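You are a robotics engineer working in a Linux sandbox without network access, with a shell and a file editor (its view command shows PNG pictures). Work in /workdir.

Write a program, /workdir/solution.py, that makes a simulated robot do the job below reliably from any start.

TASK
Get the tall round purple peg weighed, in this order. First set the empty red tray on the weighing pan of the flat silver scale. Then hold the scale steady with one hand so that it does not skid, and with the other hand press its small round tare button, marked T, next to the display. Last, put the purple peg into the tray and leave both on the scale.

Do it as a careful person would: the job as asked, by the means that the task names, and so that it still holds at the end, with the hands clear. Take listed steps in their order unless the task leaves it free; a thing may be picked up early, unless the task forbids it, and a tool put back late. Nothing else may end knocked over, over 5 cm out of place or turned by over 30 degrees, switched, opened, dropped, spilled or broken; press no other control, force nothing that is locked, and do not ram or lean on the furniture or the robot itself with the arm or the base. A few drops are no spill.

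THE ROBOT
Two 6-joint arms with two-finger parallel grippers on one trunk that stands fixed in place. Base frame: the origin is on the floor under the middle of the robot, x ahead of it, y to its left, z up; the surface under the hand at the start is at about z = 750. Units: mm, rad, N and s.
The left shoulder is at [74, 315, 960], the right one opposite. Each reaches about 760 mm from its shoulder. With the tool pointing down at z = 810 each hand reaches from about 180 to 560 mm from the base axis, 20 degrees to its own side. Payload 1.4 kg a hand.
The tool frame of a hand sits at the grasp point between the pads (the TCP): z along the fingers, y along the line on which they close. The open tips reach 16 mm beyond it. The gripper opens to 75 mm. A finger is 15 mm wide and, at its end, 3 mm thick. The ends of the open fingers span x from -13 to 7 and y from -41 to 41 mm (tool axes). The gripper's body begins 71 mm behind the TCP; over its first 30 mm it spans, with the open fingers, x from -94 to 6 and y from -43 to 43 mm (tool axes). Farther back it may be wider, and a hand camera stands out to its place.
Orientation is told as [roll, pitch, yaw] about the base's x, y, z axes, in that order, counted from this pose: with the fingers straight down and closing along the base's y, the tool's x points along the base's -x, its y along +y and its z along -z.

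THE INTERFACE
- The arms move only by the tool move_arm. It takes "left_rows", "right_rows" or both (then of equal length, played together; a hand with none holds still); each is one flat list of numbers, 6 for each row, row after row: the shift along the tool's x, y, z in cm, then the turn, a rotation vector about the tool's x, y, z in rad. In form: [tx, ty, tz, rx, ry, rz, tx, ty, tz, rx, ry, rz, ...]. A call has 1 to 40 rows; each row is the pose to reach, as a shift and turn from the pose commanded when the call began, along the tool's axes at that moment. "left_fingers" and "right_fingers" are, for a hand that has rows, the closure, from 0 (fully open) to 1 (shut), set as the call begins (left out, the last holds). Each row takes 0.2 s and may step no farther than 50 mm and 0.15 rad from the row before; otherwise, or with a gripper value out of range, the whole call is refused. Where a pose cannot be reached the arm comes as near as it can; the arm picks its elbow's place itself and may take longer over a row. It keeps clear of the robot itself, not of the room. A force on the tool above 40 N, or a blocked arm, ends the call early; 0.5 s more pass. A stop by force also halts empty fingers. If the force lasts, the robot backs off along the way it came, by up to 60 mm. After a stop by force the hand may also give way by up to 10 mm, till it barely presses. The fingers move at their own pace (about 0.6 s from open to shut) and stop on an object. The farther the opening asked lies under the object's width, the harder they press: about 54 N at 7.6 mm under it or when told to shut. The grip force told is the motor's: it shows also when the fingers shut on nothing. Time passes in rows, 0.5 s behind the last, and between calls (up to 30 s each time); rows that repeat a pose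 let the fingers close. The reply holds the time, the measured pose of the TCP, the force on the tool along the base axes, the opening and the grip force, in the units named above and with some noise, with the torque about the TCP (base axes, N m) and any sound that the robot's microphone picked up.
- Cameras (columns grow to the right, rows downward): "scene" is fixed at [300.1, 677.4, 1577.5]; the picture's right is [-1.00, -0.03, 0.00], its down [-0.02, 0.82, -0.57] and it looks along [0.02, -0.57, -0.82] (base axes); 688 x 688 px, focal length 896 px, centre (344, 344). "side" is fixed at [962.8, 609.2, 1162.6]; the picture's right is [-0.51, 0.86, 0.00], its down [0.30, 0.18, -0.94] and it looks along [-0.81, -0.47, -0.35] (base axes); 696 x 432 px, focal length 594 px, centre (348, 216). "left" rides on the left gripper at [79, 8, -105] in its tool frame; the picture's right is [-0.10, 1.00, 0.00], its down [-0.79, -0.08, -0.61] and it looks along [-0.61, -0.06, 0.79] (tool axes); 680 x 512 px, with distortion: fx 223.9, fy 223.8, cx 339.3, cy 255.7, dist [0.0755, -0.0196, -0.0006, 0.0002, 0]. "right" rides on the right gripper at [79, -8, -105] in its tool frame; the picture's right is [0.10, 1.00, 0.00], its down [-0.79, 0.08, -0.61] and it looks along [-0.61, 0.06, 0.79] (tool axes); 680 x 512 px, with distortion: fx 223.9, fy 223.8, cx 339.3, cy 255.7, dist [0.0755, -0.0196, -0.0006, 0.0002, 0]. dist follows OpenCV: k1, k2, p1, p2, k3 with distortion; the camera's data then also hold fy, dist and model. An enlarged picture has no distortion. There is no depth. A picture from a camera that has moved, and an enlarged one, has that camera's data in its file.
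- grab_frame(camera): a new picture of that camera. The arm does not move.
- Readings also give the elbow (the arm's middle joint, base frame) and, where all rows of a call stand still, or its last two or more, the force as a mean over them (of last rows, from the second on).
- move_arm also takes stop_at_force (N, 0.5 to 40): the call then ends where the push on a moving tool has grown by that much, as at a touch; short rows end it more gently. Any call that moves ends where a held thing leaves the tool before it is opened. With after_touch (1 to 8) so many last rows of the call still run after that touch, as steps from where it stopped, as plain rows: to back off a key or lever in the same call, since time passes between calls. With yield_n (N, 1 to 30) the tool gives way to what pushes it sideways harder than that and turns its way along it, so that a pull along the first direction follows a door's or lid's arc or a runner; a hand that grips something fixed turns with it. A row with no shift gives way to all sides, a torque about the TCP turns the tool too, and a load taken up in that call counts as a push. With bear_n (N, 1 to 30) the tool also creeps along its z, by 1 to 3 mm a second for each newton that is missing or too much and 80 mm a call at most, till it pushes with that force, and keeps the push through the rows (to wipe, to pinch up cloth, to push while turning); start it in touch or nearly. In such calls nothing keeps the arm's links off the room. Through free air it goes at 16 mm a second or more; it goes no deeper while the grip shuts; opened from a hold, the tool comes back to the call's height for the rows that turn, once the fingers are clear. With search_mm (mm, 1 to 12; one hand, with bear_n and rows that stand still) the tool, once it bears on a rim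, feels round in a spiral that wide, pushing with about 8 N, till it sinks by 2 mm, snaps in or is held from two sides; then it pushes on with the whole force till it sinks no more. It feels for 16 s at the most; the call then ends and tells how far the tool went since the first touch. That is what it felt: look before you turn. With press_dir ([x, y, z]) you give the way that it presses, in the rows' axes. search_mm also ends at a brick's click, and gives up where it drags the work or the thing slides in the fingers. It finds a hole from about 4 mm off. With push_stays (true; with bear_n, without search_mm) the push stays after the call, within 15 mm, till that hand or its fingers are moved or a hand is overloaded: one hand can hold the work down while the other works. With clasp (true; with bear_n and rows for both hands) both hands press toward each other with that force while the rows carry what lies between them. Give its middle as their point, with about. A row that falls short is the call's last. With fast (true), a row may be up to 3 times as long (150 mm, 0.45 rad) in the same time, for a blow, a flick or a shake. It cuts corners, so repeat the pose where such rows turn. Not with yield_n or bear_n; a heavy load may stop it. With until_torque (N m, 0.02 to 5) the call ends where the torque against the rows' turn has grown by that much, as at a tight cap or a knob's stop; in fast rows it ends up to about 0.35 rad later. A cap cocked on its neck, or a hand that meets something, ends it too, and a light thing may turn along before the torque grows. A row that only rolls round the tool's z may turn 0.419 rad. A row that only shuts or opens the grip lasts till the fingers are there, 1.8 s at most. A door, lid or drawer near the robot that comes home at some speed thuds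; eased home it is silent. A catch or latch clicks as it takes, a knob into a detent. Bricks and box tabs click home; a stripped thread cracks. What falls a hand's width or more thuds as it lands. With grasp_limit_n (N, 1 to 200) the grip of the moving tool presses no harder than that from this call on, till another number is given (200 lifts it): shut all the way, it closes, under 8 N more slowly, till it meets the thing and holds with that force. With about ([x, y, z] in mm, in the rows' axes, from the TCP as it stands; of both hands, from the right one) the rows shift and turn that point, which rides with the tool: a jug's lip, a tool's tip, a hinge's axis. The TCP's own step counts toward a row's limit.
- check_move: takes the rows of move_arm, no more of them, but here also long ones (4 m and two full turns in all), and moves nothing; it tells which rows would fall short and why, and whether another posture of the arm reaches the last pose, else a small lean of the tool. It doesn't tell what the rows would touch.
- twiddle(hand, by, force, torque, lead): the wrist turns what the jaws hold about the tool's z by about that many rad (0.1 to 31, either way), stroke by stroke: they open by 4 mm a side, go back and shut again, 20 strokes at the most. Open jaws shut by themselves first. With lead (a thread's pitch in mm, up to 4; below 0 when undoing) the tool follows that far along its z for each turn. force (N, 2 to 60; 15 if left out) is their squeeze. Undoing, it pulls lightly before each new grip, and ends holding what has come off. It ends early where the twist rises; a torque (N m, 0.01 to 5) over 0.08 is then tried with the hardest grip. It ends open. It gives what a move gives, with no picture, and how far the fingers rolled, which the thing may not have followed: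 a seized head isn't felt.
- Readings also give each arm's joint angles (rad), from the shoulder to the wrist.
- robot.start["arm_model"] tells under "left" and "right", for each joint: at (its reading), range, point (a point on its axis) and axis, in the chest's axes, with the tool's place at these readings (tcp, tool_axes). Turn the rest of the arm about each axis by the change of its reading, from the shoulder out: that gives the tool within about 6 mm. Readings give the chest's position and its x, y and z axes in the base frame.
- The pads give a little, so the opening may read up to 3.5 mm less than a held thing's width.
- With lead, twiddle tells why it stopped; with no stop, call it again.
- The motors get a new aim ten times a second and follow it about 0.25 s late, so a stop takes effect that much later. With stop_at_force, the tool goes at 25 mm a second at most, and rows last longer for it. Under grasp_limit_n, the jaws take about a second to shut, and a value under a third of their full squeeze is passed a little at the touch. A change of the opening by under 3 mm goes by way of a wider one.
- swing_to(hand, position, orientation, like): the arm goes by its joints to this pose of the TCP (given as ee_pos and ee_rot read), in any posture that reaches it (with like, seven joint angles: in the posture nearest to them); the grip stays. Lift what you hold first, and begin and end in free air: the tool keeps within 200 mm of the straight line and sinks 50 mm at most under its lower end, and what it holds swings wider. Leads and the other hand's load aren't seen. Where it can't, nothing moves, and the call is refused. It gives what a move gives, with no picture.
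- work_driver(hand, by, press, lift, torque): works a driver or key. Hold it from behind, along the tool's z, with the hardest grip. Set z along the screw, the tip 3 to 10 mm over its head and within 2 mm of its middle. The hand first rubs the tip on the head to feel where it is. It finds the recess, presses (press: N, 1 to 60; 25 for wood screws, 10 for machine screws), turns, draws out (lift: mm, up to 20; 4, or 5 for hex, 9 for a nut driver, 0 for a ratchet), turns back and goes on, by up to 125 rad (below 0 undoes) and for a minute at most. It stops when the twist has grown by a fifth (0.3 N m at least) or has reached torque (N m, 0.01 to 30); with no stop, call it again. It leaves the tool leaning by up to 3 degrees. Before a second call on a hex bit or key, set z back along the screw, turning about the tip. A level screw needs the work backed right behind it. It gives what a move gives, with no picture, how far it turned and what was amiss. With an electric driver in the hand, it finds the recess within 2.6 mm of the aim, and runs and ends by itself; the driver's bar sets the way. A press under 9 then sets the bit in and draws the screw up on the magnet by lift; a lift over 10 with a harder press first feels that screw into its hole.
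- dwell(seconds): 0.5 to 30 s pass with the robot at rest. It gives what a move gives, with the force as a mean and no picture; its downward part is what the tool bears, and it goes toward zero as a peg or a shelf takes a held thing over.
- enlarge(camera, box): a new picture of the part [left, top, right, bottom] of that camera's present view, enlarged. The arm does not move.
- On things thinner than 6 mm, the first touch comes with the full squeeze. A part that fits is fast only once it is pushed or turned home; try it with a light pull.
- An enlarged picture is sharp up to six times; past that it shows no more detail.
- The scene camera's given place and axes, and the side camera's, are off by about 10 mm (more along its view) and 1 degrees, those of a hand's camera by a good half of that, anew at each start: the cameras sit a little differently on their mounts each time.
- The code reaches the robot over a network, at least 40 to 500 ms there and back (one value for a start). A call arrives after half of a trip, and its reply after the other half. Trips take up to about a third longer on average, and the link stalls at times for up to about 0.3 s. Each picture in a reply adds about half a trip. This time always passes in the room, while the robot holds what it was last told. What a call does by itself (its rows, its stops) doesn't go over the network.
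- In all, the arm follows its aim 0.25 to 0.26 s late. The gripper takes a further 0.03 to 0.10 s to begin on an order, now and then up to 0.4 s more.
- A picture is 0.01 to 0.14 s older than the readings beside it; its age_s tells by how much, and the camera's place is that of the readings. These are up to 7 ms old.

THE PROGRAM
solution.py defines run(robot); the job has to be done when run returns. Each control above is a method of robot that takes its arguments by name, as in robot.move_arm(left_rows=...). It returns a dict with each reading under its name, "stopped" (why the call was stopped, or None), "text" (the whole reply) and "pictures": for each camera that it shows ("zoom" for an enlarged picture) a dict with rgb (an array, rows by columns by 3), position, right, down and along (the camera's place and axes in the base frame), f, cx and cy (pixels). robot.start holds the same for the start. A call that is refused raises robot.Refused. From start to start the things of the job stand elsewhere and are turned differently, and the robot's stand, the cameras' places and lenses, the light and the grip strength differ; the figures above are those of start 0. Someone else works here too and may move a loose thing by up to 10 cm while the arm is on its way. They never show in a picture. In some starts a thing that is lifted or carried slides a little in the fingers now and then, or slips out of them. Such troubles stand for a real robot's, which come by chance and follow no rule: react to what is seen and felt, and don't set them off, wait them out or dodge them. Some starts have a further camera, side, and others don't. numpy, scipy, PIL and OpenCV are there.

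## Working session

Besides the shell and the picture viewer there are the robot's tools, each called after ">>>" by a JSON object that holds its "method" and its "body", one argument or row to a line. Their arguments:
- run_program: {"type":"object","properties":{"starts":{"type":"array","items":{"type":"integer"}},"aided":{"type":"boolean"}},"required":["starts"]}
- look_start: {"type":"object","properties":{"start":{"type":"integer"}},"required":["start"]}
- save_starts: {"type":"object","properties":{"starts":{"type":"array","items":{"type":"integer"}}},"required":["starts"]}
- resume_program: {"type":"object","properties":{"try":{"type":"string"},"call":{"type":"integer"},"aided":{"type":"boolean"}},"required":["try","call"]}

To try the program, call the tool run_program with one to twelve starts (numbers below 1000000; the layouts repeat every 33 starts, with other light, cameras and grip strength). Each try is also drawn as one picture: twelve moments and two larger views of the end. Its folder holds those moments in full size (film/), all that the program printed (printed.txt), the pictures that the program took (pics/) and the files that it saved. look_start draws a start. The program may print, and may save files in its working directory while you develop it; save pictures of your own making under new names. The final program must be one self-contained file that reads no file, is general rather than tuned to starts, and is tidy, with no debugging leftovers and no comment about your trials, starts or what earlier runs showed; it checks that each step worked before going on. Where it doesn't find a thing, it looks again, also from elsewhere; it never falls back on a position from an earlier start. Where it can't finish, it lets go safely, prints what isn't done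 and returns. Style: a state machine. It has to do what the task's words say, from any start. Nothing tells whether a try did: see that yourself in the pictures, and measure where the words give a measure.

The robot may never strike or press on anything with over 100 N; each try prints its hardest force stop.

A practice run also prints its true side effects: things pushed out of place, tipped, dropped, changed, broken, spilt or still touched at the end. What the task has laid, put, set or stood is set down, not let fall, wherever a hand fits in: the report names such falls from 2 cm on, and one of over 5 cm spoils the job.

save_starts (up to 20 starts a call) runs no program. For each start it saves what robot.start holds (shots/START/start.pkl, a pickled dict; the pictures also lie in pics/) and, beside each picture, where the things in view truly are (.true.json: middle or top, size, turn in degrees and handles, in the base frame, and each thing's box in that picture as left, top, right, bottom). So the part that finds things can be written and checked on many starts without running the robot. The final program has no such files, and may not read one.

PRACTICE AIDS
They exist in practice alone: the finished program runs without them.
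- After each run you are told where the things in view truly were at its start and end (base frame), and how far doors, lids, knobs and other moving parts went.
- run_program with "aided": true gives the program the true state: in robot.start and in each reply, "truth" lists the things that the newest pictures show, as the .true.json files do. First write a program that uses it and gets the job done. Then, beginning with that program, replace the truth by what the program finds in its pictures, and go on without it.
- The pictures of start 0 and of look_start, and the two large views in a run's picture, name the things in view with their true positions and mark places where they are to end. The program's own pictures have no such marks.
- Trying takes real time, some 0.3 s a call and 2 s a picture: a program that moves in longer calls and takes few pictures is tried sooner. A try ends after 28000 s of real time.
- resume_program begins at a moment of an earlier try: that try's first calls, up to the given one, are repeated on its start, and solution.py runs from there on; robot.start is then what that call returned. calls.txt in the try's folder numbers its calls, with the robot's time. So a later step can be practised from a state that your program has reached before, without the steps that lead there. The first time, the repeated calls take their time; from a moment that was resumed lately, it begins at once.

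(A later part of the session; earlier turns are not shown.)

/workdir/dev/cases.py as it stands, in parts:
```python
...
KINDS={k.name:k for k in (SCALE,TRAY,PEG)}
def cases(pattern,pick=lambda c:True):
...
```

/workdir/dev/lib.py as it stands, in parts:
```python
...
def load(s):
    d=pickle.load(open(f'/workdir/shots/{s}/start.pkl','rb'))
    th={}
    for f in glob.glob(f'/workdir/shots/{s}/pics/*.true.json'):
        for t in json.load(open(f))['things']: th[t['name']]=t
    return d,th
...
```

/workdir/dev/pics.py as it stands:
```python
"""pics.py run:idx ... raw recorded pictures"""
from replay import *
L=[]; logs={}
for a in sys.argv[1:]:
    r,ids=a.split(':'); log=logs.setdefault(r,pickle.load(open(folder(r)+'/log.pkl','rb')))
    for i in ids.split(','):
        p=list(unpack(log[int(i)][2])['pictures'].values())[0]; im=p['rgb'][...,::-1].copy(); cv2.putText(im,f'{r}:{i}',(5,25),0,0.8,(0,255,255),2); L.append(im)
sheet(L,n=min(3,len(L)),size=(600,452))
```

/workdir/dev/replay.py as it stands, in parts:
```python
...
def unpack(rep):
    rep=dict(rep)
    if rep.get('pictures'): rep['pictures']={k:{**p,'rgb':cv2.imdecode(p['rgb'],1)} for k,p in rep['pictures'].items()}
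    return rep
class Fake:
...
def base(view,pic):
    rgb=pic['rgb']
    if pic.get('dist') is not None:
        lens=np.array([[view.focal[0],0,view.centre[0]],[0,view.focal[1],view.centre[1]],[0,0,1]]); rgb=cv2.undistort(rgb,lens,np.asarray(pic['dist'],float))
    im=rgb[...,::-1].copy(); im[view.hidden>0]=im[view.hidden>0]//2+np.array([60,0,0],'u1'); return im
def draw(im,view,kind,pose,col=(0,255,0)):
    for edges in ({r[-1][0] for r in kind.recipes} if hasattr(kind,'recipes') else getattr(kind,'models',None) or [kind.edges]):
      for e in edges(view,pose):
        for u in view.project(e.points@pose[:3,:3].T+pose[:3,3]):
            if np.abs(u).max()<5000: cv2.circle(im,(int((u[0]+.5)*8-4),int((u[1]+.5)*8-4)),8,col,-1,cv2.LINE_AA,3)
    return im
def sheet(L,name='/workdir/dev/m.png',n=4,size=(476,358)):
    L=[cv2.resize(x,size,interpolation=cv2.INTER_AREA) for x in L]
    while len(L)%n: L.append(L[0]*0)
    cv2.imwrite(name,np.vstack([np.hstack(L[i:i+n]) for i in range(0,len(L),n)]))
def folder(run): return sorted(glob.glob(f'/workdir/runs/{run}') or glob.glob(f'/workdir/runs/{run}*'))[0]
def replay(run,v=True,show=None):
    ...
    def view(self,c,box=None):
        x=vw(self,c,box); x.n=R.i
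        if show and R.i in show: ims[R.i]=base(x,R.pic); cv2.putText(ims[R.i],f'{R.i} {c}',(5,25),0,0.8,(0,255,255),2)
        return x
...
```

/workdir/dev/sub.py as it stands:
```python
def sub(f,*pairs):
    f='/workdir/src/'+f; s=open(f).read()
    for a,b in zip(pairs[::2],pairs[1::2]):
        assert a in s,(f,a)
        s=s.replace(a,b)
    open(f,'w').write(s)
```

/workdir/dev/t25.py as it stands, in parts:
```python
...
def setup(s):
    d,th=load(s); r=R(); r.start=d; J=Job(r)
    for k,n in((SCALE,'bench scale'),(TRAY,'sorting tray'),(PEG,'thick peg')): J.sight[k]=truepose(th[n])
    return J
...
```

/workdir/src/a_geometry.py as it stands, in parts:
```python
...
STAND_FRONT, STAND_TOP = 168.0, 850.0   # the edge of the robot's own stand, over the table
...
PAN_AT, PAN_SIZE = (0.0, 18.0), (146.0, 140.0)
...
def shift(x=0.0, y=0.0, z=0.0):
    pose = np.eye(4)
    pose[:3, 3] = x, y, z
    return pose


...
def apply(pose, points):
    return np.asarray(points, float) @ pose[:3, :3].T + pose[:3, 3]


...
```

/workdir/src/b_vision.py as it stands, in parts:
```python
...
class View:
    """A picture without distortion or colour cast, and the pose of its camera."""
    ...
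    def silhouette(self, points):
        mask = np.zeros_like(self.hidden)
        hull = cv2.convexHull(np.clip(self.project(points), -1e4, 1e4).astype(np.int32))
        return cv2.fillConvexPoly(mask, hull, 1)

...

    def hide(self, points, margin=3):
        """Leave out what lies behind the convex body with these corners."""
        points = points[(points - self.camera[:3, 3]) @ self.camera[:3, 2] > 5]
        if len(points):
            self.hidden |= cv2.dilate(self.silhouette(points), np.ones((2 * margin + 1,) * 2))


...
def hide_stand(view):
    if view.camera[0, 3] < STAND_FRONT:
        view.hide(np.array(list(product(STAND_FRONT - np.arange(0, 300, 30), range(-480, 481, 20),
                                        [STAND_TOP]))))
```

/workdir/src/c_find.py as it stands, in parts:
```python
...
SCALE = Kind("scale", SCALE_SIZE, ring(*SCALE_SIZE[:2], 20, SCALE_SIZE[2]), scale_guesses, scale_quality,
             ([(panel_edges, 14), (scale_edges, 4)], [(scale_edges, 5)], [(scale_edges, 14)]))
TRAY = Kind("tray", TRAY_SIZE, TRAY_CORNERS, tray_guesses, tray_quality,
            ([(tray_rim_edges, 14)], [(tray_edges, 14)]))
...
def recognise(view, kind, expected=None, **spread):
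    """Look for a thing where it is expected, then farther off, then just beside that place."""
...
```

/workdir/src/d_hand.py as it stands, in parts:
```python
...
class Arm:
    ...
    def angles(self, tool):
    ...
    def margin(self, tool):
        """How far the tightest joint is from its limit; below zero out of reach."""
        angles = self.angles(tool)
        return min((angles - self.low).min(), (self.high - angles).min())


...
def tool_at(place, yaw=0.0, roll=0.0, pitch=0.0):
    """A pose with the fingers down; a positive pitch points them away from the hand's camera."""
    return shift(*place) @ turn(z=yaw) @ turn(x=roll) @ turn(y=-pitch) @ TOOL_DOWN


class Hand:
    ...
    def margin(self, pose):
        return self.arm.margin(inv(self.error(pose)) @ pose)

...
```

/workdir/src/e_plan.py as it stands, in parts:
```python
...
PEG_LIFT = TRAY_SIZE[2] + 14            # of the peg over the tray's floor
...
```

```bash
cd /workdir/dev; python3 replay.py 014_start106 > /tmp/o.txt; grep -n "does not see" /tmp/o.txt; awk '/== hold_scale/{f=1} f' /tmp/o.txt | cut -c1-140 | head -50; echo; python3 replay.py 014_start128 > /tmp/o2.txt; grep "^==" /tmp/o2.txt | cut -c1-80; awk '/== set_tray/{f=1} f' /tmp/o2.txt | cut -c1-140 | head -40
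```

```text
75:press_tare: the right hand does not see the scale
== hold_scale tilt [[1.3, -1.9, -3.1], [0.0, 0.0, 0.0]]
 37 54s l n5 d[55 65 25]  -> [248  59 874] F[ 3 -4  0] w74.9 
 38 56s l n3 d[0 0 0] {'left_fingers': 1.0} -> [247  59 874] F[ 1 -2 -1] w0.0 
 39 58s l n2 d[-1  1  4]  -> [247  61 873] F[-3  1  1] w0.0 
      pic40 left scale q0.97 [329 -18 755] yaw-94 lean0.03
      pic40 left peg q1.00 [ 390 -185  744] yaw-3 lean0.03
 41 60s l n3 d[ 3  1 50]  -> [244  53 827] F[-1  2  3] w0.0 
      pic42 left scale q0.93 [326 -22 746] yaw-95 lean0.02
      pic42 left peg q1.00 [ 393 -190  742] yaw-1 lean0.03
 43 62s l n3 d[ 0 -1 34] {'stop_at_force': 18} -> [245  48 792] F[0 0 1] w0.0 
      pic44 left scale q0.94 [326 -22 750] yaw-95 lean0.01
 45 66s l n10 d[0 0 0] {'bear_n': 9, 'push_stays': True} -> [245  47 785] F[ 0  2 10] w0.0 
== press_tare tilt [[1.1, 0.1, -1.4], [0.0, 0.0, 0.0]]
 46 69s r n11 d[ 79 232  76]  -> [ 235 -100  864] F[ 1 -1  2] w75.0 
 47 71s r n3 d[0 0 0] {'right_fingers': 1.0} -> [235 -98 864] F[ 0 -1  1] w0.0 
 48 72s r n2 d[ -3   0 -10]  -> [ 236 -103  870] F[5 3 0] w0.0 
      pic49 right scale q0.99 [321  -8 766] yaw-94 lean0.04
 50 74s r n3 d[14  9 51]  -> [228 -72 832] F[4 0 1] w0.0 
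      pic51 right scale q0.95 [318  -6 751] yaw-93 lean0.07
 52 77s r n3 d[ 3 -4 34] {'stop_at_force': 18} -> [224 -63 799] F[ 1 -1  2] w0.0 
press_tare: the right hand does not see the scale
== recover tilt [[1.1, 0.1, -1.4], [2.4, 5.7, -6.9]]
 54 79s r n5 d[  4  39 -94]  -> [223 -64 894] F[ 0 -1 -2] w0.0 
 55 81s r n3 d[0 0 0] {'right_fingers': 0.0} -> [224 -63 895] F[ 0  0 -1] w75.0 
 56 84s l n6 d[  -3  -19 -109]  -> [244  50 875] F[ 2 -1 -2] w0.0 
 57 85s l n3 d[0 0 0] {'left_fingers': 0.0} -> [244  50 876] F[ 1 -1 -2] w75.0 
== survey tilt [[1.1, 0.1, -1.4], [2.4, 5.7, -6.9]]
      pic58 left scale q0.89 [326 -21 752] yaw-95 lean0.03
      pic59 right scale q0.99 [309  -6 747] yaw-92 lean0.04
      pic60 scene scale q0.96 [336 -17 750] yaw-97 lean0.01
      pic61 side scale q0.94 [329 -15 753] yaw-97 lean0.02
      pic62 scene scale q0.98 [338 -15 752] yaw-97 lean0.02
      pic58 left tray q1.00 [345 -24 766] yaw85 lean0.04
      pic59 right tray q1.00 [331  -7 756] yaw88 lean0.07
      pic60 scene tray q0.97 [352 -23 764] yaw84 lean0.01
      pic61 side tray q0.98 [346 -10 765] yaw84 lean0.01
      pic63 scene tray q0.99 [350 -24 762] yaw84 lean0.01
      pic60 scene peg q1.00 [ 390 -181  745] yaw-3 lean0.00
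      pic61 side peg q0.99 [ 382 -166  744] yaw-4 lean0.00
      pic64 scene peg q1.00 [ 393 -177  749] yaw-1 lean0.01
== inspect tilt [[1.1, 0.1, -1.4], [2.4, 5.7, -6.9]]
 65 94s l n12 d[ -30  271 -117]  -> [299 330 948] F[-3 -1 -1] w75.0 
 66 96s r n7 d[-66  62  17]  -> [309 -24 904] F[-2 -3  0] w75.0 
      pic67 right scale q0.93 [309 -11 749] yaw-92 lean0.06
      pic67 right tray q1.00 [335 -20 761] yaw89 lean0.05
      pic67 right peg q1.00 [ 384 -176  744] yaw-1 lean0.07
== hold_scale tilt [[1.1, 0.1, -1.4], [-1.1, 5.6, -5.8]]
 68 100s r n13 d[ -31 -303  -67]  -> [ 301 -329  959] F[ 0  1 -2] w75.0 
 69 103s l n11 d[  81 -252   78]  -> [235  76 868] F[1 0 2] w75.0 
 70 105s l n3 d[0 0 0] {'left_fingers': 1.0} -> [233  77 867] F[-2  1  1] w0.0 

== prepare tilt [[0.0, 0.0, 0.0], [0.0, 0.0, 0.0]]
== survey tilt [[0.0, 0.0, 0.0], [0.0, 0.0, 0.0]]
== grasp_tray tilt [[0.0, 0.0, 0.0], [0.0, 0.0, 0.0]]
== set_tray tilt [[-1.1, -0.7, -1.6], [0.0, 0.0, 0.0]]
== inspect tilt [[-0.8, 1.1, -3.7], [0.0, 0.0, 0.0]]
== hold_scale tilt [[-1.4, 1.7, -3.9], [0.0, 0.0, 0.0]]
== press_tare tilt [[-1.7, 1.8, -0.4], [0.0, 0.0, 0.0]]
== check_tare tilt [[-1.7, 1.8, -0.4], [3.0, -1.5, -7.0]]
== grasp_peg tilt [[-1.7, 1.8, -0.4], [3.0, -1.5, -7.0]]
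== set_peg tilt [[-1.7, 1.8, -0.4], [3.0, -1.5, -7.0]]
== put_back tilt [[-1.7, 1.8, -0.4], [3.0, -1.5, -7.0]]
== recover tilt [[-1.7, 1.8, -0.4], [3.0, -1.5, -7.0]]
== survey tilt [[-1.7, 1.8, -0.4], [3.0, -1.5, -7.0]]
== inspect tilt [[-1.7, 1.8, -0.4], [3.0, -1.5, -7.0]]
== grasp_peg tilt [[-1.7, 1.8, -0.4], [0.8, -0.3, 0.5]]
== set_peg tilt [[-1.7, 1.8, -0.4], [0.8, -0.3, 0.5]]
== inspect tilt [[-1.7, 1.8, -0.4], [-0.0, -2.3, 1.4]]
== finish tilt [[-1.7, 1.8, -0.4], [0.1, 0.1, 0.6]]
== set_tray tilt [[-1.1, -0.7, -1.6], [0.0, 0.0, 0.0]]
 29 30s l n19 d[  47 -203  -54]  -> [524 -88 830] F[-7  6  0] w2.0 
      pic30 left tray q0.96 [571 -69 801] yaw-75 lean0.01 LOAD [22.8 44.4 24.2]
      pic30 left scale q1.00 [556 -75 752] yaw-76 lean0.03
      pic30 left peg q0.81 [ 250 -293  745] yaw2 lean0.00
 31 33s l n4 d[19  1 21] {'stop_at_force': 18} -> [524 -84 800] F[-4  2 -1] w2.0 
 32 35s l n2 d[-6  4 -5] {'stop_at_force': 18} -> [526 -84 805] F[-3  2 -1] w2.0 
      pic33 left tray q0.91 [572 -66 774] yaw-76 lean0.01 LOAD [23.  44.4 23.9]
      pic33 left scale q0.93 [556 -71 750] yaw-76 lean0.00
      pic33 left peg q0.88 [ 252 -296  747] yaw-3 lean0.01
 34 37s l n6 d[0 0 0] {'bear_n': 2} -> [530 -87 801] F[ 2 -3  2] w2.0 
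 35 38s l n3 d[0 0 0] {'left_fingers': 0.55} -> [529 -86 798] F[-5  4  1] w34.0 
 36 40s l n4 d[ -4   2 -67]  -> [516 -58 844] F[ 7 -5 -2] w34.0 
== inspect tilt [[-0.8, 1.1, -3.7], [0.0, 0.0, 0.0]]
 37 41s l n3 d[-31   7 -37]  -> [514 -58 887] F[ 1  0 -2] w34.0 
 38 46s l n21 d[-8 16  4]  -> [532 -65 906] F[ 1 -1  1] w34.0 
 39 47s l n3 d[0 0 0] {'left_fingers': 0.0} -> [532 -65 903] F[ 4 -2  1] w74.9 
      pic40 left scale q0.97 [554 -67 750] yaw-76 lean0.01
      pic40 left tray q1.00 [572 -64 765] yaw-77 lean0.03
== hold_scale tilt [[-1.4, 1.7, -3.9], [0.0, 0.0, 0.0]]
 41 49s l n6 d[ 67  81 -34]  -> [446  -2 873] F[ 5 -4  0] w74.9 
 42 51s l n3 d[0 0 0] {'left_fingers': 1.0} -> [444   0 873] F[ 0  0 -1] w0.0 
 43 52s l n2 d[-7 -2 10]  -> [454  -5 875] F[ 4 -3  1] w0.0 
      pic44 left scale q0.92 [550 -71 748] yaw-76 lean0.01
 45 54s l n4 d[18  5 59]  -> [442 -20 821] F[-1  1  2] w0.0 
      pic46 left scale q0.92 [549 -75 750] yaw-77 lean0.01
 47 56s l n3 d[-8 -9 30] {'stop_at_force': 18} -> [452 -33 790] F[-5  4  0] w0.0 
      pic48 left scale q0.96 [551 -76 749] yaw-77 lean0.01
 49 59s l n10 d[0 0 0] {'bear_n': 9, 'push_stays': True} -> [454 -34 785] F[-3  4  8] w0.0 
== press_tare tilt [[-1.7, 1.8, -0.4], [0.0, 0.0, 0.0]]
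 50 62s r n11 d[-169  159  112]  -> [ 483 -173  871] F[5 0 1] w74.9 
 51 64s r n3 d[0 0 0] {'right_fingers': 1.0} -> [ 484 -172  870] F[-1  0  2] w0.0 
 52 65s r n2 d[-5 -9 -1]  -> [ 488 -178  870] F[-9 -1 -1] w0.0 
      pic53 right scale q0.91 [550 -75 755] yaw-77 lean0.04
 54 66s r n4 d[ 7 11 50]  -> [ 481 -154  830] F[ 1 -1  2] w0.0 
      pic55 right scale q0.88 [547 -67 743] yaw-76 lean0.05
 56 69s r n3 d[-5  1 31] {'stop_at_force': 18} -> [ 482 -147  798] F[-6 -2  1] w0.0 
      pic57 right scale q0.79 [551 -68 752] yaw-76 lean0.02
 58 72s r n9 d[0 0 0] {'bear_n': 5} -> [ 483 -147  784] F[-1 -2  5] w0.0  heard: click
 59 74s r n4 d[ -2  -4 -55]  -> [ 486 -163  812] F[ 1  0 -1] w0.0 
```

```bash
cd /workdir/dev; python3 replay.py 014_start106 "[49,51,53,59]" > /tmp/o.txt; awk '/== grasp_peg/{f=1} f' /tmp/o2.txt | cut -c1-140 | head -24
```

```text
== grasp_peg tilt [[-1.7, 1.8, -0.4], [3.0, -1.5, -7.0]]
 66 81s l n3 d[ -1 -17 -50]  -> [452 -20 884] F[-1  1 -3] w0.0 
 67 85s l n15 d[  65  340 -181]  -> [299 325 950] F[ 2 -1  1] w0.0 
 68 86s l n3 d[0 0 0] {'left_fingers': 0.0} -> [297 327 950] F[ 2 -1  0] w74.9 
 69 88s r n4 d[  3  15 -63]  -> [ 488 -158  894] F[-2  0 -1] w0.0 
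 70 91s r n14 d[ 285 -103  -34]  -> [ 242 -336  903] F[ 2 -1  1] w0.0 
 71 93s r n3 d[0 0 0] {'right_fingers': 0.15} -> [ 241 -336  904] F[2 0 0] w64.4 
 72 94s r n2 d[ 0 -8  1]  -> [ 245 -336  901] F[-3  0 -2] w64.4 
      pic73 right peg q1.00 [ 256 -278  737] yaw1 lean0.01
 74 95s r n4 d[-9  5 69]  -> [ 253 -301  844] F[-1 -1  0] w64.4 
      pic75 right peg q1.00 [ 255 -283  738] yaw3 lean0.02
 76 99s r n3 d[ 0  0 53] {'stop_at_force': 18} -> [ 254 -282  794] F[ 0 -1  2] w64.4 
      pic77 right peg q1.00 [ 254 -287  739] yaw9 lean0.02
 78 100s r n3 d[ 3 -6 -6] {'stop_at_force': 18} -> [ 257 -286  797] F[-2  2  1] w64.4 
      pic79 right peg q1.00 [ 254 -288  740] yaw16 lean0.02
 80 102s r n3 d[0 0 0] {'right_fingers': 1.0} -> [ 258 -288  797] F[-1  2  0] w26.4 
 81 103s r n3 d[0 0 0] {'right_fingers': 1.0} -> [ 258 -288  797] F[-1  1  0] w26.4 
 82 105s r n5 d[-32   1 -67]  -> [ 257 -285  868] F[ 0 -2 -4] w26.4 
      pic83 right peg q1.00 [ 254 -286  811] yaw18 lean0.05 LOAD [21.5  1.9 44.9]
== set_peg tilt [[-1.7, 1.8, -0.4], [3.0, -1.5, -7.0]]
== put_back tilt [[-1.7, 1.8, -0.4], [3.0, -1.5, -7.0]]
 84 110s r n20 d[-310 -132  139]  -> [424  42 865] F[-4 -4 -1] w26.4 
 85 113s r n4 d[19 10 51] {'stop_at_force': 18} -> [419  42 814] F[-1  1  2] w26.4 
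 86 114s r n6 d[0 0 0] {'bear_n': 2} -> [420  42 800] F[0 1 3] w26.4 
```

View /workdir/dev/m.png

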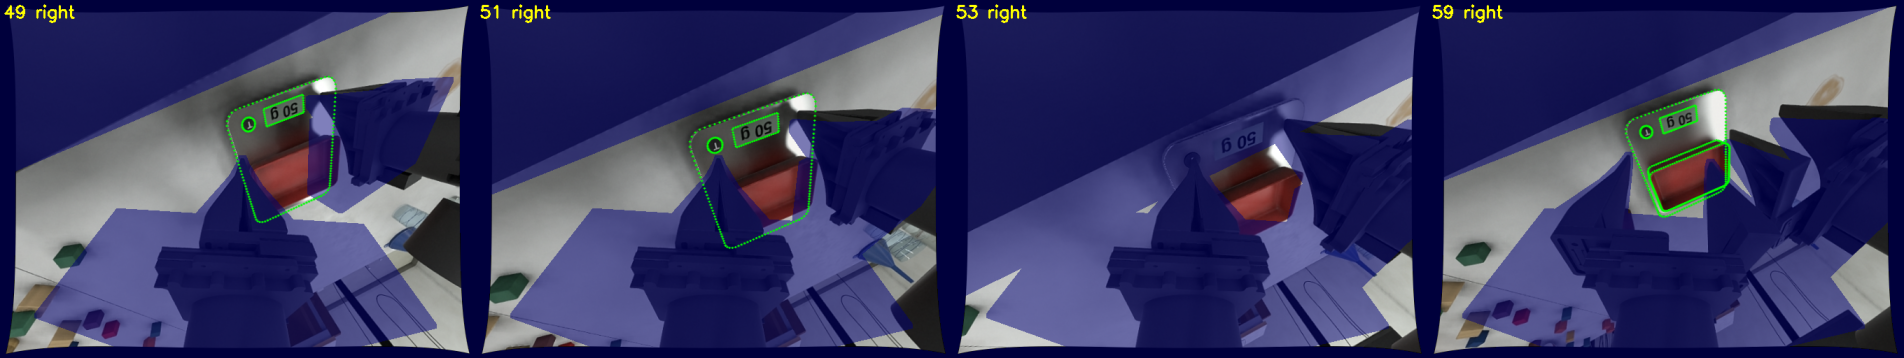

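```bash
cd /workdir/dev; python3 pics.py 014_start106:53,51 012_start28:50 013_start20:48,50,52 2>&1 | tail -3; python3 replay.py 012_start28 > /tmp/o3.txt; grep -n -B6 "does not see" /tmp/o3.txt | cut -c1-130; python3 replay.py 013_start20 > /tmp/o4.txt; grep -n "pic.* scale" /tmp/o4.txt | cut -c1-100
```

```text
    p=list(unpack(log[int(i)][2])['pictures'].values())[0]; im=p['rgb'][...,::-1].copy(); cv2.putText(im,f'{r}:{i}',(5,25),0,0.8,(0,255,255),2); L.append(im)
      ~~~~~~~~~~~~~~~~~~~~~~~~~~~~~~~~~~~~~~~~~~~~~~~~~^^^
IndexError: list index out of range
51- 38 54s l n3 d[-13  12  28]  -> [225  83 859] F[-1  0  2] w74.8 
52- 39 56s l n3 d[0 0 0] {'left_fingers': 1.0} -> [225  83 859] F[0 0 0] w0.0 
53- 40 57s l n2 d[-1 -8 -8]  -> [228  83 864] F[ 0 -1 -3] w0.0 
54-      pic41 left scale q0.97 [291 -24 751] yaw-91 lean0.03
55-      pic41 left peg q1.00 [ 294 -197  748] yaw-4 lean0.01
56- 42 59s l n4 d[ 6 17 60]  -> [209  62 816] F[0 1 2] w0.0 
57:hold_scale: the left hand does not see the scale
5:      pic5 left scale q0.63 [ 530 -445  750] yaw118 lean0.01
6:      pic7 scene scale q0.83 [309 -23 751] yaw-113 lean0.00
7:      pic9 scene scale q0.86 [310 -22 751] yaw-113 lean0.01
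34:      pic27 left scale q0.69 [295 -26 755] yaw-113 lean0.02
37:      pic29 left scale q0.83 [294 -26 750] yaw-113 lean0.02
40:      pic31 left scale q0.80 [296 -23 749] yaw-113 lean0.03
48:      pic38 left scale q0.95 [299 -21 746] yaw-113 lean0.01
55:      pic42 left scale q1.00 [298 -18 747] yaw-113 lean0.01
58:      pic44 left scale q0.97 [296 -20 751] yaw-113 lean0.00
61:      pic46 left scale q0.98 [297 -22 749] yaw-114 lean0.01
68:      pic51 right scale q0.96 [294 -18 750] yaw-110 lean0.04
70:      pic53 right scale q0.91 [295 -13 746] yaw-109 lean0.03
72:      pic55 right scale q0.87 [297 -13 751] yaw-110 lean0.02
74:      pic57 right scale q0.91 [300 -15 750] yaw-110 lean0.03
76:      pic59 right scale q0.86 [298 -13 750] yaw-110 lean0.01
82:      pic64 right scale q0.94 [299 -15 751] yaw-110 lean0.01
83:      pic65 right scale q0.93 [299 -14 748] yaw-110 lean0.01
115:      pic91 right scale q0.95 [303 -20 752] yaw-109 lean0.03
119:      pic92 right scale q0.94 [302 -23 750] yaw-109 lean0.01
120:      pic93 right scale q0.99 [302 -24 750] yaw-110 lean0.01
```

```bash
cd /workdir/dev; python3 pics.py 014_start106:53,51 012_start28:41,43 013_start20:46,59
```

```text
(no output)
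```

View /workdir/dev/m.png

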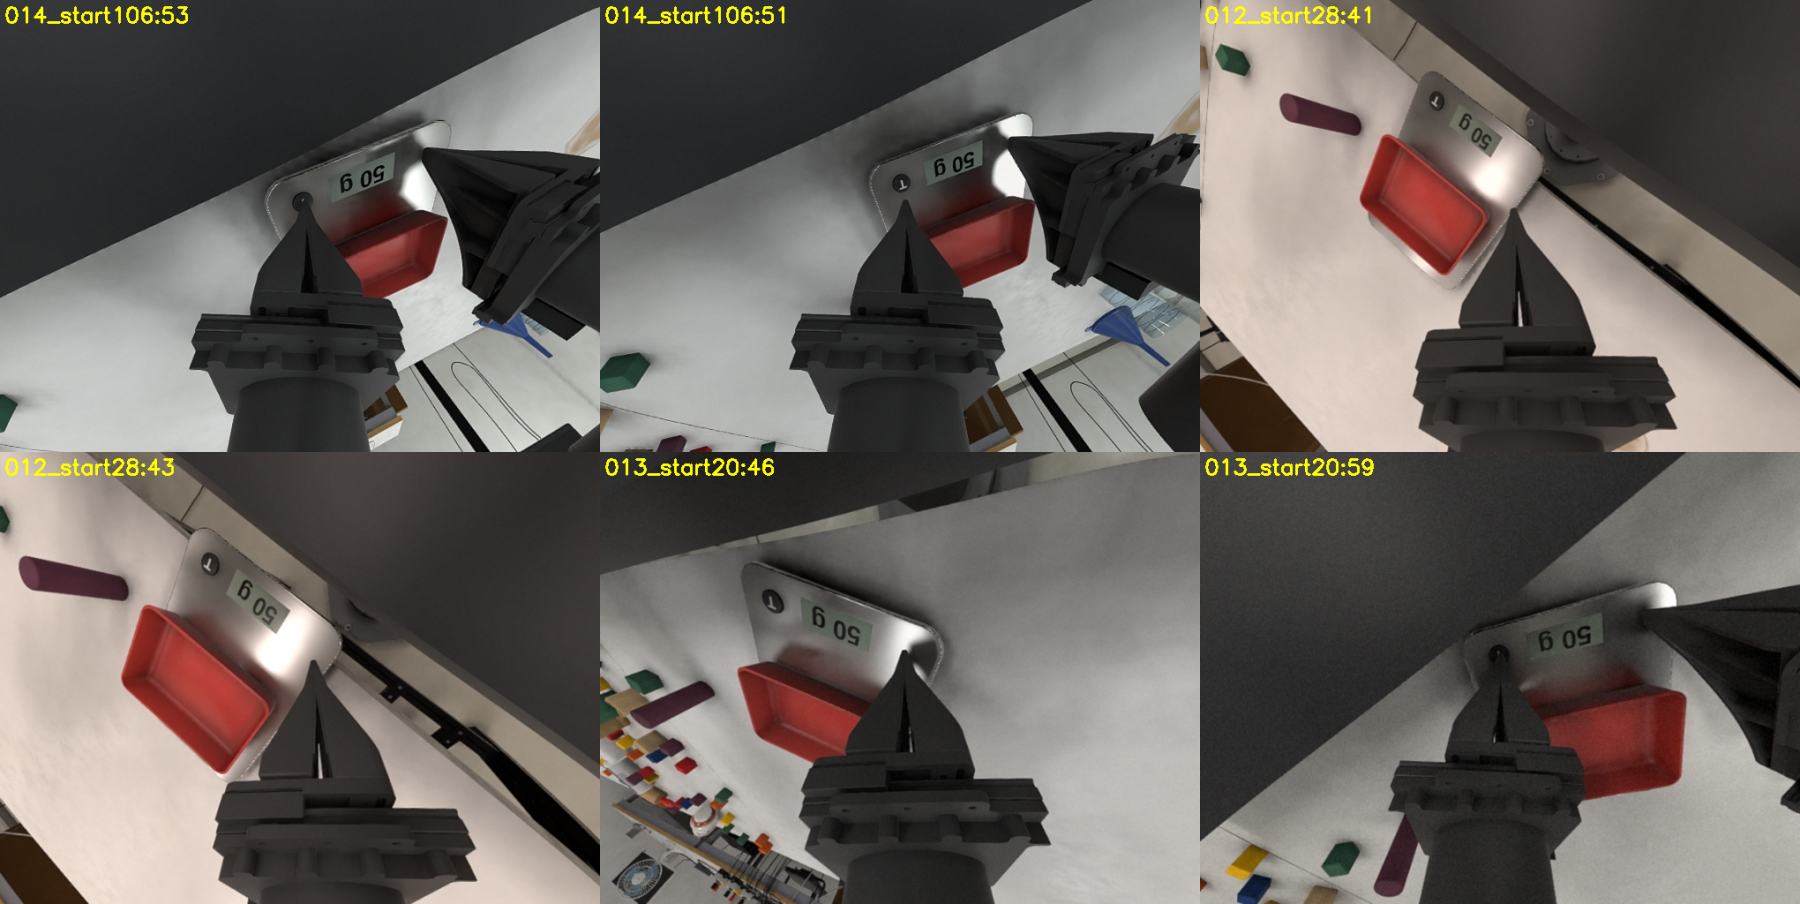

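```bash
cd /workdir/dev; cat cases.py; cat t27.py
```

```text
from lib import *
import replay as rp, os
KINDS={k.name:k for k in (SCALE,TRAY,PEG)}
def cases(pattern,pick=lambda c:True):
    for d in sorted(glob.glob(f'/workdir/runs/{pattern}')):
        if not os.path.exists(d+'/log.pkl'): continue
        if not os.path.exists(d+'/cases.pkl'): rp.replay(os.path.basename(d),False)
        log=pickle.load(open(d+'/log.pkl','rb'))
        for c in pickle.load(open(d+'/cases.pkl','rb')):
            if pick(c):
                pic=list(rp.unpack(log[c['n']][2])['pictures'].values())[0]
                v=View(pic,c['camera'],c['pivot']); v.hidden=np.unpackbits(c['hidden'])[:v.hidden.size].reshape(v.hidden.shape); v.source=c['source']
                c['name']=os.path.basename(d)+f":{c['n']} {c['source']} {c['state']}"
                yield c,v,pic
from cases import *
import time
rng=np.random.default_rng(0); T=[];F=[]; cnt=Counter()
for c,v,pic in cases('01[02]*',lambda c:c['kind']=='scale' and c['pivot'] is not None and c['state'] in('set_tray','hold_scale','press_tare') and c['guesses']):
    key=(c['run'],c['state']); cnt[key]+=1
    if cnt[key]>3 and c['q']>0 or cnt[key]>30 or not c['q'] and '012' not in c['run']: continue
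    hide_stand(v); g=c['guesses'][0]; t=time.time(); m=recognise(v,SCALE,g); t=time.time()-t
    if not c['q']:
        print(c['name'][1:].ljust(34),f"{m.quality:.2f} d{(m.pose[:3,3]-g[:3,3]).round()} {lean_of(m.pose):.2f}" if m else None,f'{t:.1f}s'); continue
    T.append([m.quality if m else 0,norm(m.pose[:3,3]-c['pose'][:3,3]) if m else 99])
    if cnt[key]>1: continue
    g=c['pose']; a=rng.uniform(0,6.3); r=rng.uniform(30,100); g2=shift(r*np.cos(a),r*np.sin(a))@g@turn(z=rng.uniform(-.2,.2)); m=recognise(v,SCALE,g2)
    F.append((0,0) if not m else (round(m.quality,2),round(norm(m.pose[:2,3]-g[:2,3]))))
T=np.array(T); print(len(T),np.percentile(T,[0,1,5,25,50,95,100],axis=0).T); print(len(F),'none',sum(f==(0,0) for f in F),'wrong',[f for f in F if f[1]>8])
```

```bash
cd /workdir/dev; cat > /tmp/e.py <<'EOF'
import sys; sys.path.insert(0,'/workdir/dev')
from sub import sub
sub('b_vision.py',
'''    def hide(self, points, margin=3):
        """Leave out what lies behind the convex body with these corners."""
        points = points[(points - self.camera[:3, 3]) @ self.camera[:3, 2] > 5]
        if len(points):
            self.hidden |= cv2.dilate(self.silhouette(points), np.ones((2 * margin + 1,) * 2))
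''',
'''    def hide(self, points, where=1):
        """Leave out what lies behind the convex body with these corners."""
        points = points[(points - self.camera[:3, 3]) @ self.camera[:3, 2] > 5]
        if len(points):
            self.hidden |= cv2.dilate(self.silhouette(points) & where, np.ones((7, 7)))
''',
'''    if view.camera[0, 3] < STAND_FRONT:
        view.hide(np.array(list(product(STAND_FRONT - np.arange(0, 300, 30), range(-480, 481, 20),
                                        [STAND_TOP]))))''',
'''    """Leave out the broad dark area that lies about where the robot's stand is."""
    if view.camera[0, 3] < STAND_FRONT + 15:
        slab = product(STAND_FRONT + 15 - np.arange(0, 300, 30), range(-480, 481, 20), [STAND_TOP])
        dark = ((view.grey < 0.45) & ~view.is_red & ~view.is_purple).astype(np.uint8)
        view.hide(np.array(list(slab)), cv2.morphologyEx(dark, cv2.MORPH_OPEN, np.ones((31, 31))))''')
EOF
python3 /tmp/e.py; grep -n "margin=" ../src/*.py; grep -n "\.hide(" ../src/*.py
cat > t31.py <<'EOF'
from cases import *
# stand mask check: rebuild the hidden mask by replaying the old run, swapping in the new hide_stand
import replay as rp
L=[]
for run,ids in (('014_start106',[51,53]),('012_start28',[41,43]),('013_start20',[29,31,55,59]),('012_start18',[]),('012_start21',[]),('012_start22',[])):
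    d=rp.folder(run); 
    if not os.path.exists(d+'/cases.pkl'): rp.replay(run,False)
    log=pickle.load(open(d+'/log.pkl','rb')); done=set()
    for c in pickle.load(open(d+'/cases.pkl','rb')):
        if c['pivot'] is None or c['camera'][0,3]>STAND_FRONT+15 or not c['guesses'] or c['load'] or c['state']=='survey': continue
        pic=list(rp.unpack(log[c['n']][2])['pictures'].values())[0]
        v=View(pic,c['camera'],c['pivot']); old=np.unpackbits(c['hidden'])[:v.hidden.size].reshape(v.hidden.shape)
        w=View(pic,c['camera'],c['pivot']); w.hide(np.array(list(product(STAND_FRONT - np.arange(0, 300, 30), range(-480, 481, 20),[STAND_TOP]))))
        v.hidden|=old&~(w.hidden>0); hide_stand(v)
        k=KINDS[c['kind']]; m=recognise(v,k,c['guesses'][0],**{a:b for a,b in c['kw'].items()})
        if c['kind']!='peg' or c['state']=='grasp_peg': print(run,c['n'],c['kind'],f"{c['q']:.2f} ->",f"{m.quality:.2f} {(m.pose-(c['pose'] if c['q'] else c['guesses'][0]))[:3,3].round(1)}" if m else None)
        if c['n'] in ids and c['n'] not in done:
            done.add(c['n']); im=base(v,pic)
            if m: rp.draw(im,v,k,m.pose)
            L.append(im)
rp.sheet(L)
EOF
python3 t31.py
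```

```text
../src/b_vision.py:225:            view.hide(apply(tool, finger(piece, side, opening)))
../src/b_vision.py:226:    view.hide(apply(tool, list(product((-90, 7), (-70, 70), (-56, -100)))))
../src/b_vision.py:234:        view.hide(np.array(list(slab)), cv2.morphologyEx(dark, cv2.MORPH_OPEN, np.ones((31, 31))))
014_start106 40 scale 0.97 -> 0.97 [0. 0. 0.]
014_start106 42 scale 0.93 -> 0.93 [0. 0. 0.]
014_start106 44 scale 0.94 -> 0.94 [0. 0. 0.]
014_start106 49 scale 0.99 -> 0.99 [0. 0. 0.]
014_start106 51 scale 0.95 -> 0.97 [-0.  -0.1  0.2]
014_start106 53 scale 0.00 -> 0.90 [ 1.7  0.5 -5.3]
014_start106 72 scale 0.96 -> 0.96 [0. 0. 0.]
014_start106 74 scale 0.92 -> 0.92 [0. 0. 0.]
014_start106 76 scale 0.96 -> 0.96 [0. 0. 0.]
014_start106 81 scale 0.96 -> 0.96 [0. 0. 0.]
014_start106 83 scale 0.94 -> 0.93 [ 0.  -0.1  0.1]
014_start106 85 scale 0.92 -> 0.92 [0. 0. 0.]
014_start106 87 scale 0.90 -> 0.92 [-0.  -0.5  0.8]
014_start106 92 scale 0.95 -> 0.95 [0. 0. 0.]
014_start106 93 scale 0.93 -> 0.93 [0. 0. 0.]
014_start106 94 scale 0.96 -> 0.96 [0. 0. 0.]
014_start106 95 scale 0.96 -> 0.96 [ 0.  -0.1 -0.1]
012_start28 43 scale 0.00 -> 0.91 [-1.7 -2.9  1.4]
012_start28 54 tray 1.00 -> 1.00 [0. 0. 0.]
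012_start28 68 scale 0.93 -> 0.93 [0. 0. 0.]
012_start28 70 scale 0.95 -> 0.95 [0. 0. 0.]
012_start28 72 scale 0.93 -> 0.93 [0. 0. 0.]
012_start28 74 scale 0.91 -> 0.91 [0. 0. 0.]
012_start28 76 scale 0.91 -> 0.91 [0. 0. 0.]
012_start28 78 scale 0.92 -> 0.92 [0. 0. 0.]
012_start28 84 scale 0.93 -> 0.93 [0. 0. 0.]
012_start28 85 scale 0.96 -> 0.96 [0. 0. 0.]
013_start20 51 scale 0.96 -> 0.94 [-0.   0.  -0.2]
013_start20 53 scale 0.91 -> 0.87 [-0.2 -0.7  0.9]
013_start20 55 scale 0.87 -> 0.83 [ 0.1  0.3 -0.7]
013_start20 57 scale 0.91 -> 0.88 [-0.5 -0.8  1.1]
013_start20 59 scale 0.86 -> 0.82 [-1.1  0.2 -1.2]
013_start20 64 scale 0.94 -> 0.94 [-0.4 -0.5  0.8]
013_start20 65 scale 0.93 -> 0.93 [-0.2 -0.3  0.7]
013_start20 73 peg 1.00 -> 1.00 [0. 0. 0.]
012_start18 51 scale 0.91 -> 0.91 [0. 0. 0.]
012_start18 53 scale 0.90 -> 0.90 [0. 0. 0.]
012_start18 55 scale 0.88 -> 0.88 [0. 0. 0.]
012_start18 57 scale 0.90 -> 0.90 [0. 0. 0.]
012_start18 66 scale 0.90 -> 0.90 [0. 0. 0.]
012_start18 67 scale 0.97 -> 0.97 [0. 0. 0.]
012_start18 79 peg 0.93 -> 0.93 [0. 0. 0.]
012_start21 41 scale 0.95 -> 0.95 [0. 0. 0.]
012_start21 43 scale 0.96 -> 0.96 [0. 0. 0.]
012_start21 45 scale 0.96 -> 0.96 [0. 0. 0.]
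012_start21 52 scale 0.92 -> 0.91 [0. 0. 0.]
012_start21 54 scale 0.86 -> 0.90 [-0.7 -0.5 -2.3]
012_start21 56 scale 0.89 -> 0.90 [ 0.  -0.   0.1]
012_start22 46 scale 0.97 -> 0.97 [0. 0. 0.]
012_start22 48 scale 0.92 -> 0.92 [0. 0. 0.]
012_start22 50 scale 0.97 -> 0.97 [0. 0. 0.]
012_start22 57 scale 0.89 -> 0.89 [0. 0. 0.]
012_start22 59 scale 0.84 -> 0.84 [0. 0. 0.]
012_start22 61 scale 0.81 -> 0.81 [0. 0. 0.]
012_start22 63 scale 0.84 -> 0.84 [0. 0. 0.]
012_start22 68 scale 0.82 -> 0.91 [-2.2 -1.2 -7.7]
012_start22 69 scale 0.83 -> 0.89 [-2.3 -1.2 -7.1]
```

View /workdir/dev/m.png

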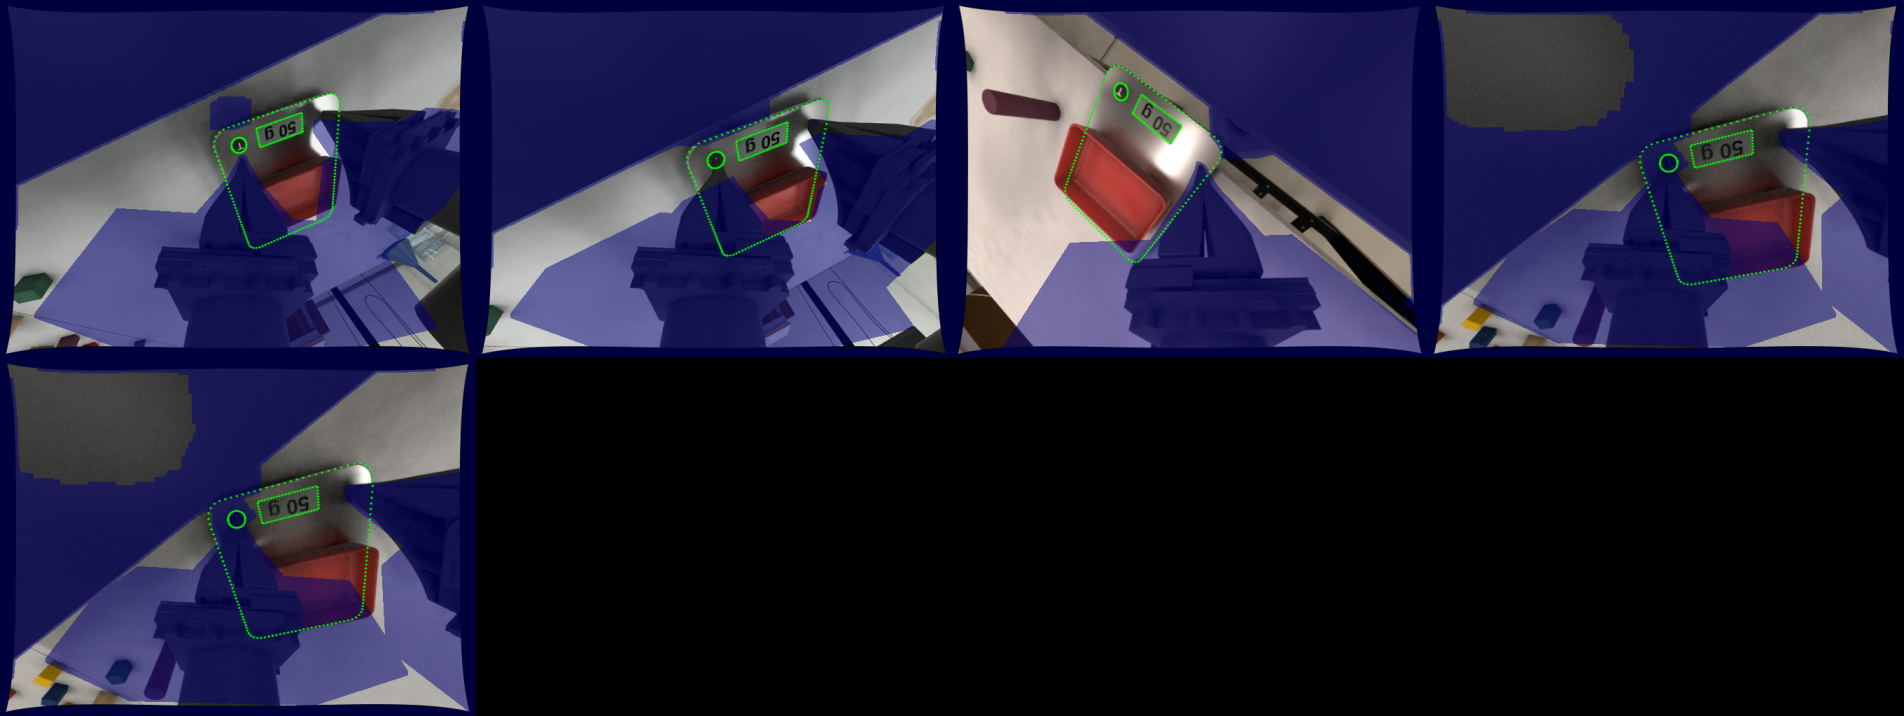

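```bash
cd /workdir/dev; python3 - <<'EOF'
from sub import sub
sub('b_vision.py','STAND_FRONT + 15:','STAND_FRONT:','product(STAND_FRONT + 15 - np','product(STAND_FRONT - np')
EOF
cat > t32.py <<'EOF'
from t25 import *
J=setup(29); S=J.sight; h=J.right
S[TRAY]=S[SCALE]@shift(*PAN_AT,18); tray=S[TRAY]
for pitch in (0.3,0.4,0.45,0.5,0.6,0.75,0.9):
    best=[]
    for yaw in np.arange(-8,8)*np.pi/8:
        t=tool_at(apply(tray,[0,0,52]),yaw,0,pitch)
        best.append((round(h.margin(shift(z=PEG_LIFT)@t),2),round(h.margin(t),2),round(yaw,2),h.arm.angles(shift(z=PEG_LIFT)@t).round(2)))
    print(pitch,max(best,key=lambda b:b[0]))
print(h.arm.low,h.arm.high)
EOF
python3 t32.py
```

```text
0.3 (np.float64(-0.3), np.float64(-0.3), np.float64(-1.57), array([ 0.45, -0.26,  0.  ,  1.96,  0.27,  2.04]))
0.4 (np.float64(0.02), np.float64(0.21), np.float64(0.39), array([ 0.44, -0.44,  0.32,  1.29,  0.02,  0.05]))
0.45 (np.float64(0.24), np.float64(0.37), np.float64(0.39), array([ 0.44, -0.54,  0.54,  1.12,  0.02,  0.05]))
0.5 (np.float64(0.4), np.float64(0.5), np.float64(0.39), array([ 0.44, -0.62,  0.7 ,  0.99,  0.02,  0.04]))
0.6 (np.float64(0.63), np.float64(0.71), np.float64(0.39), array([ 0.45, -0.73,  0.93,  0.77,  0.03,  0.04]))
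0.75 (np.float64(0.9), np.float64(0.96), np.float64(0.39), array([ 0.45, -0.84,  1.2 ,  0.46,  0.04,  0.04]))
0.9 (np.float64(1.12), np.float64(1.16), np.float64(0.39), array([ 0.45, -0.91,  1.42,  0.16,  0.05,  0.04]))
[-2.58 -3.11  0.3  -1.3  -1.54 -2.06] [3.02 0.49 2.81 1.78 1.54 2.06]
```

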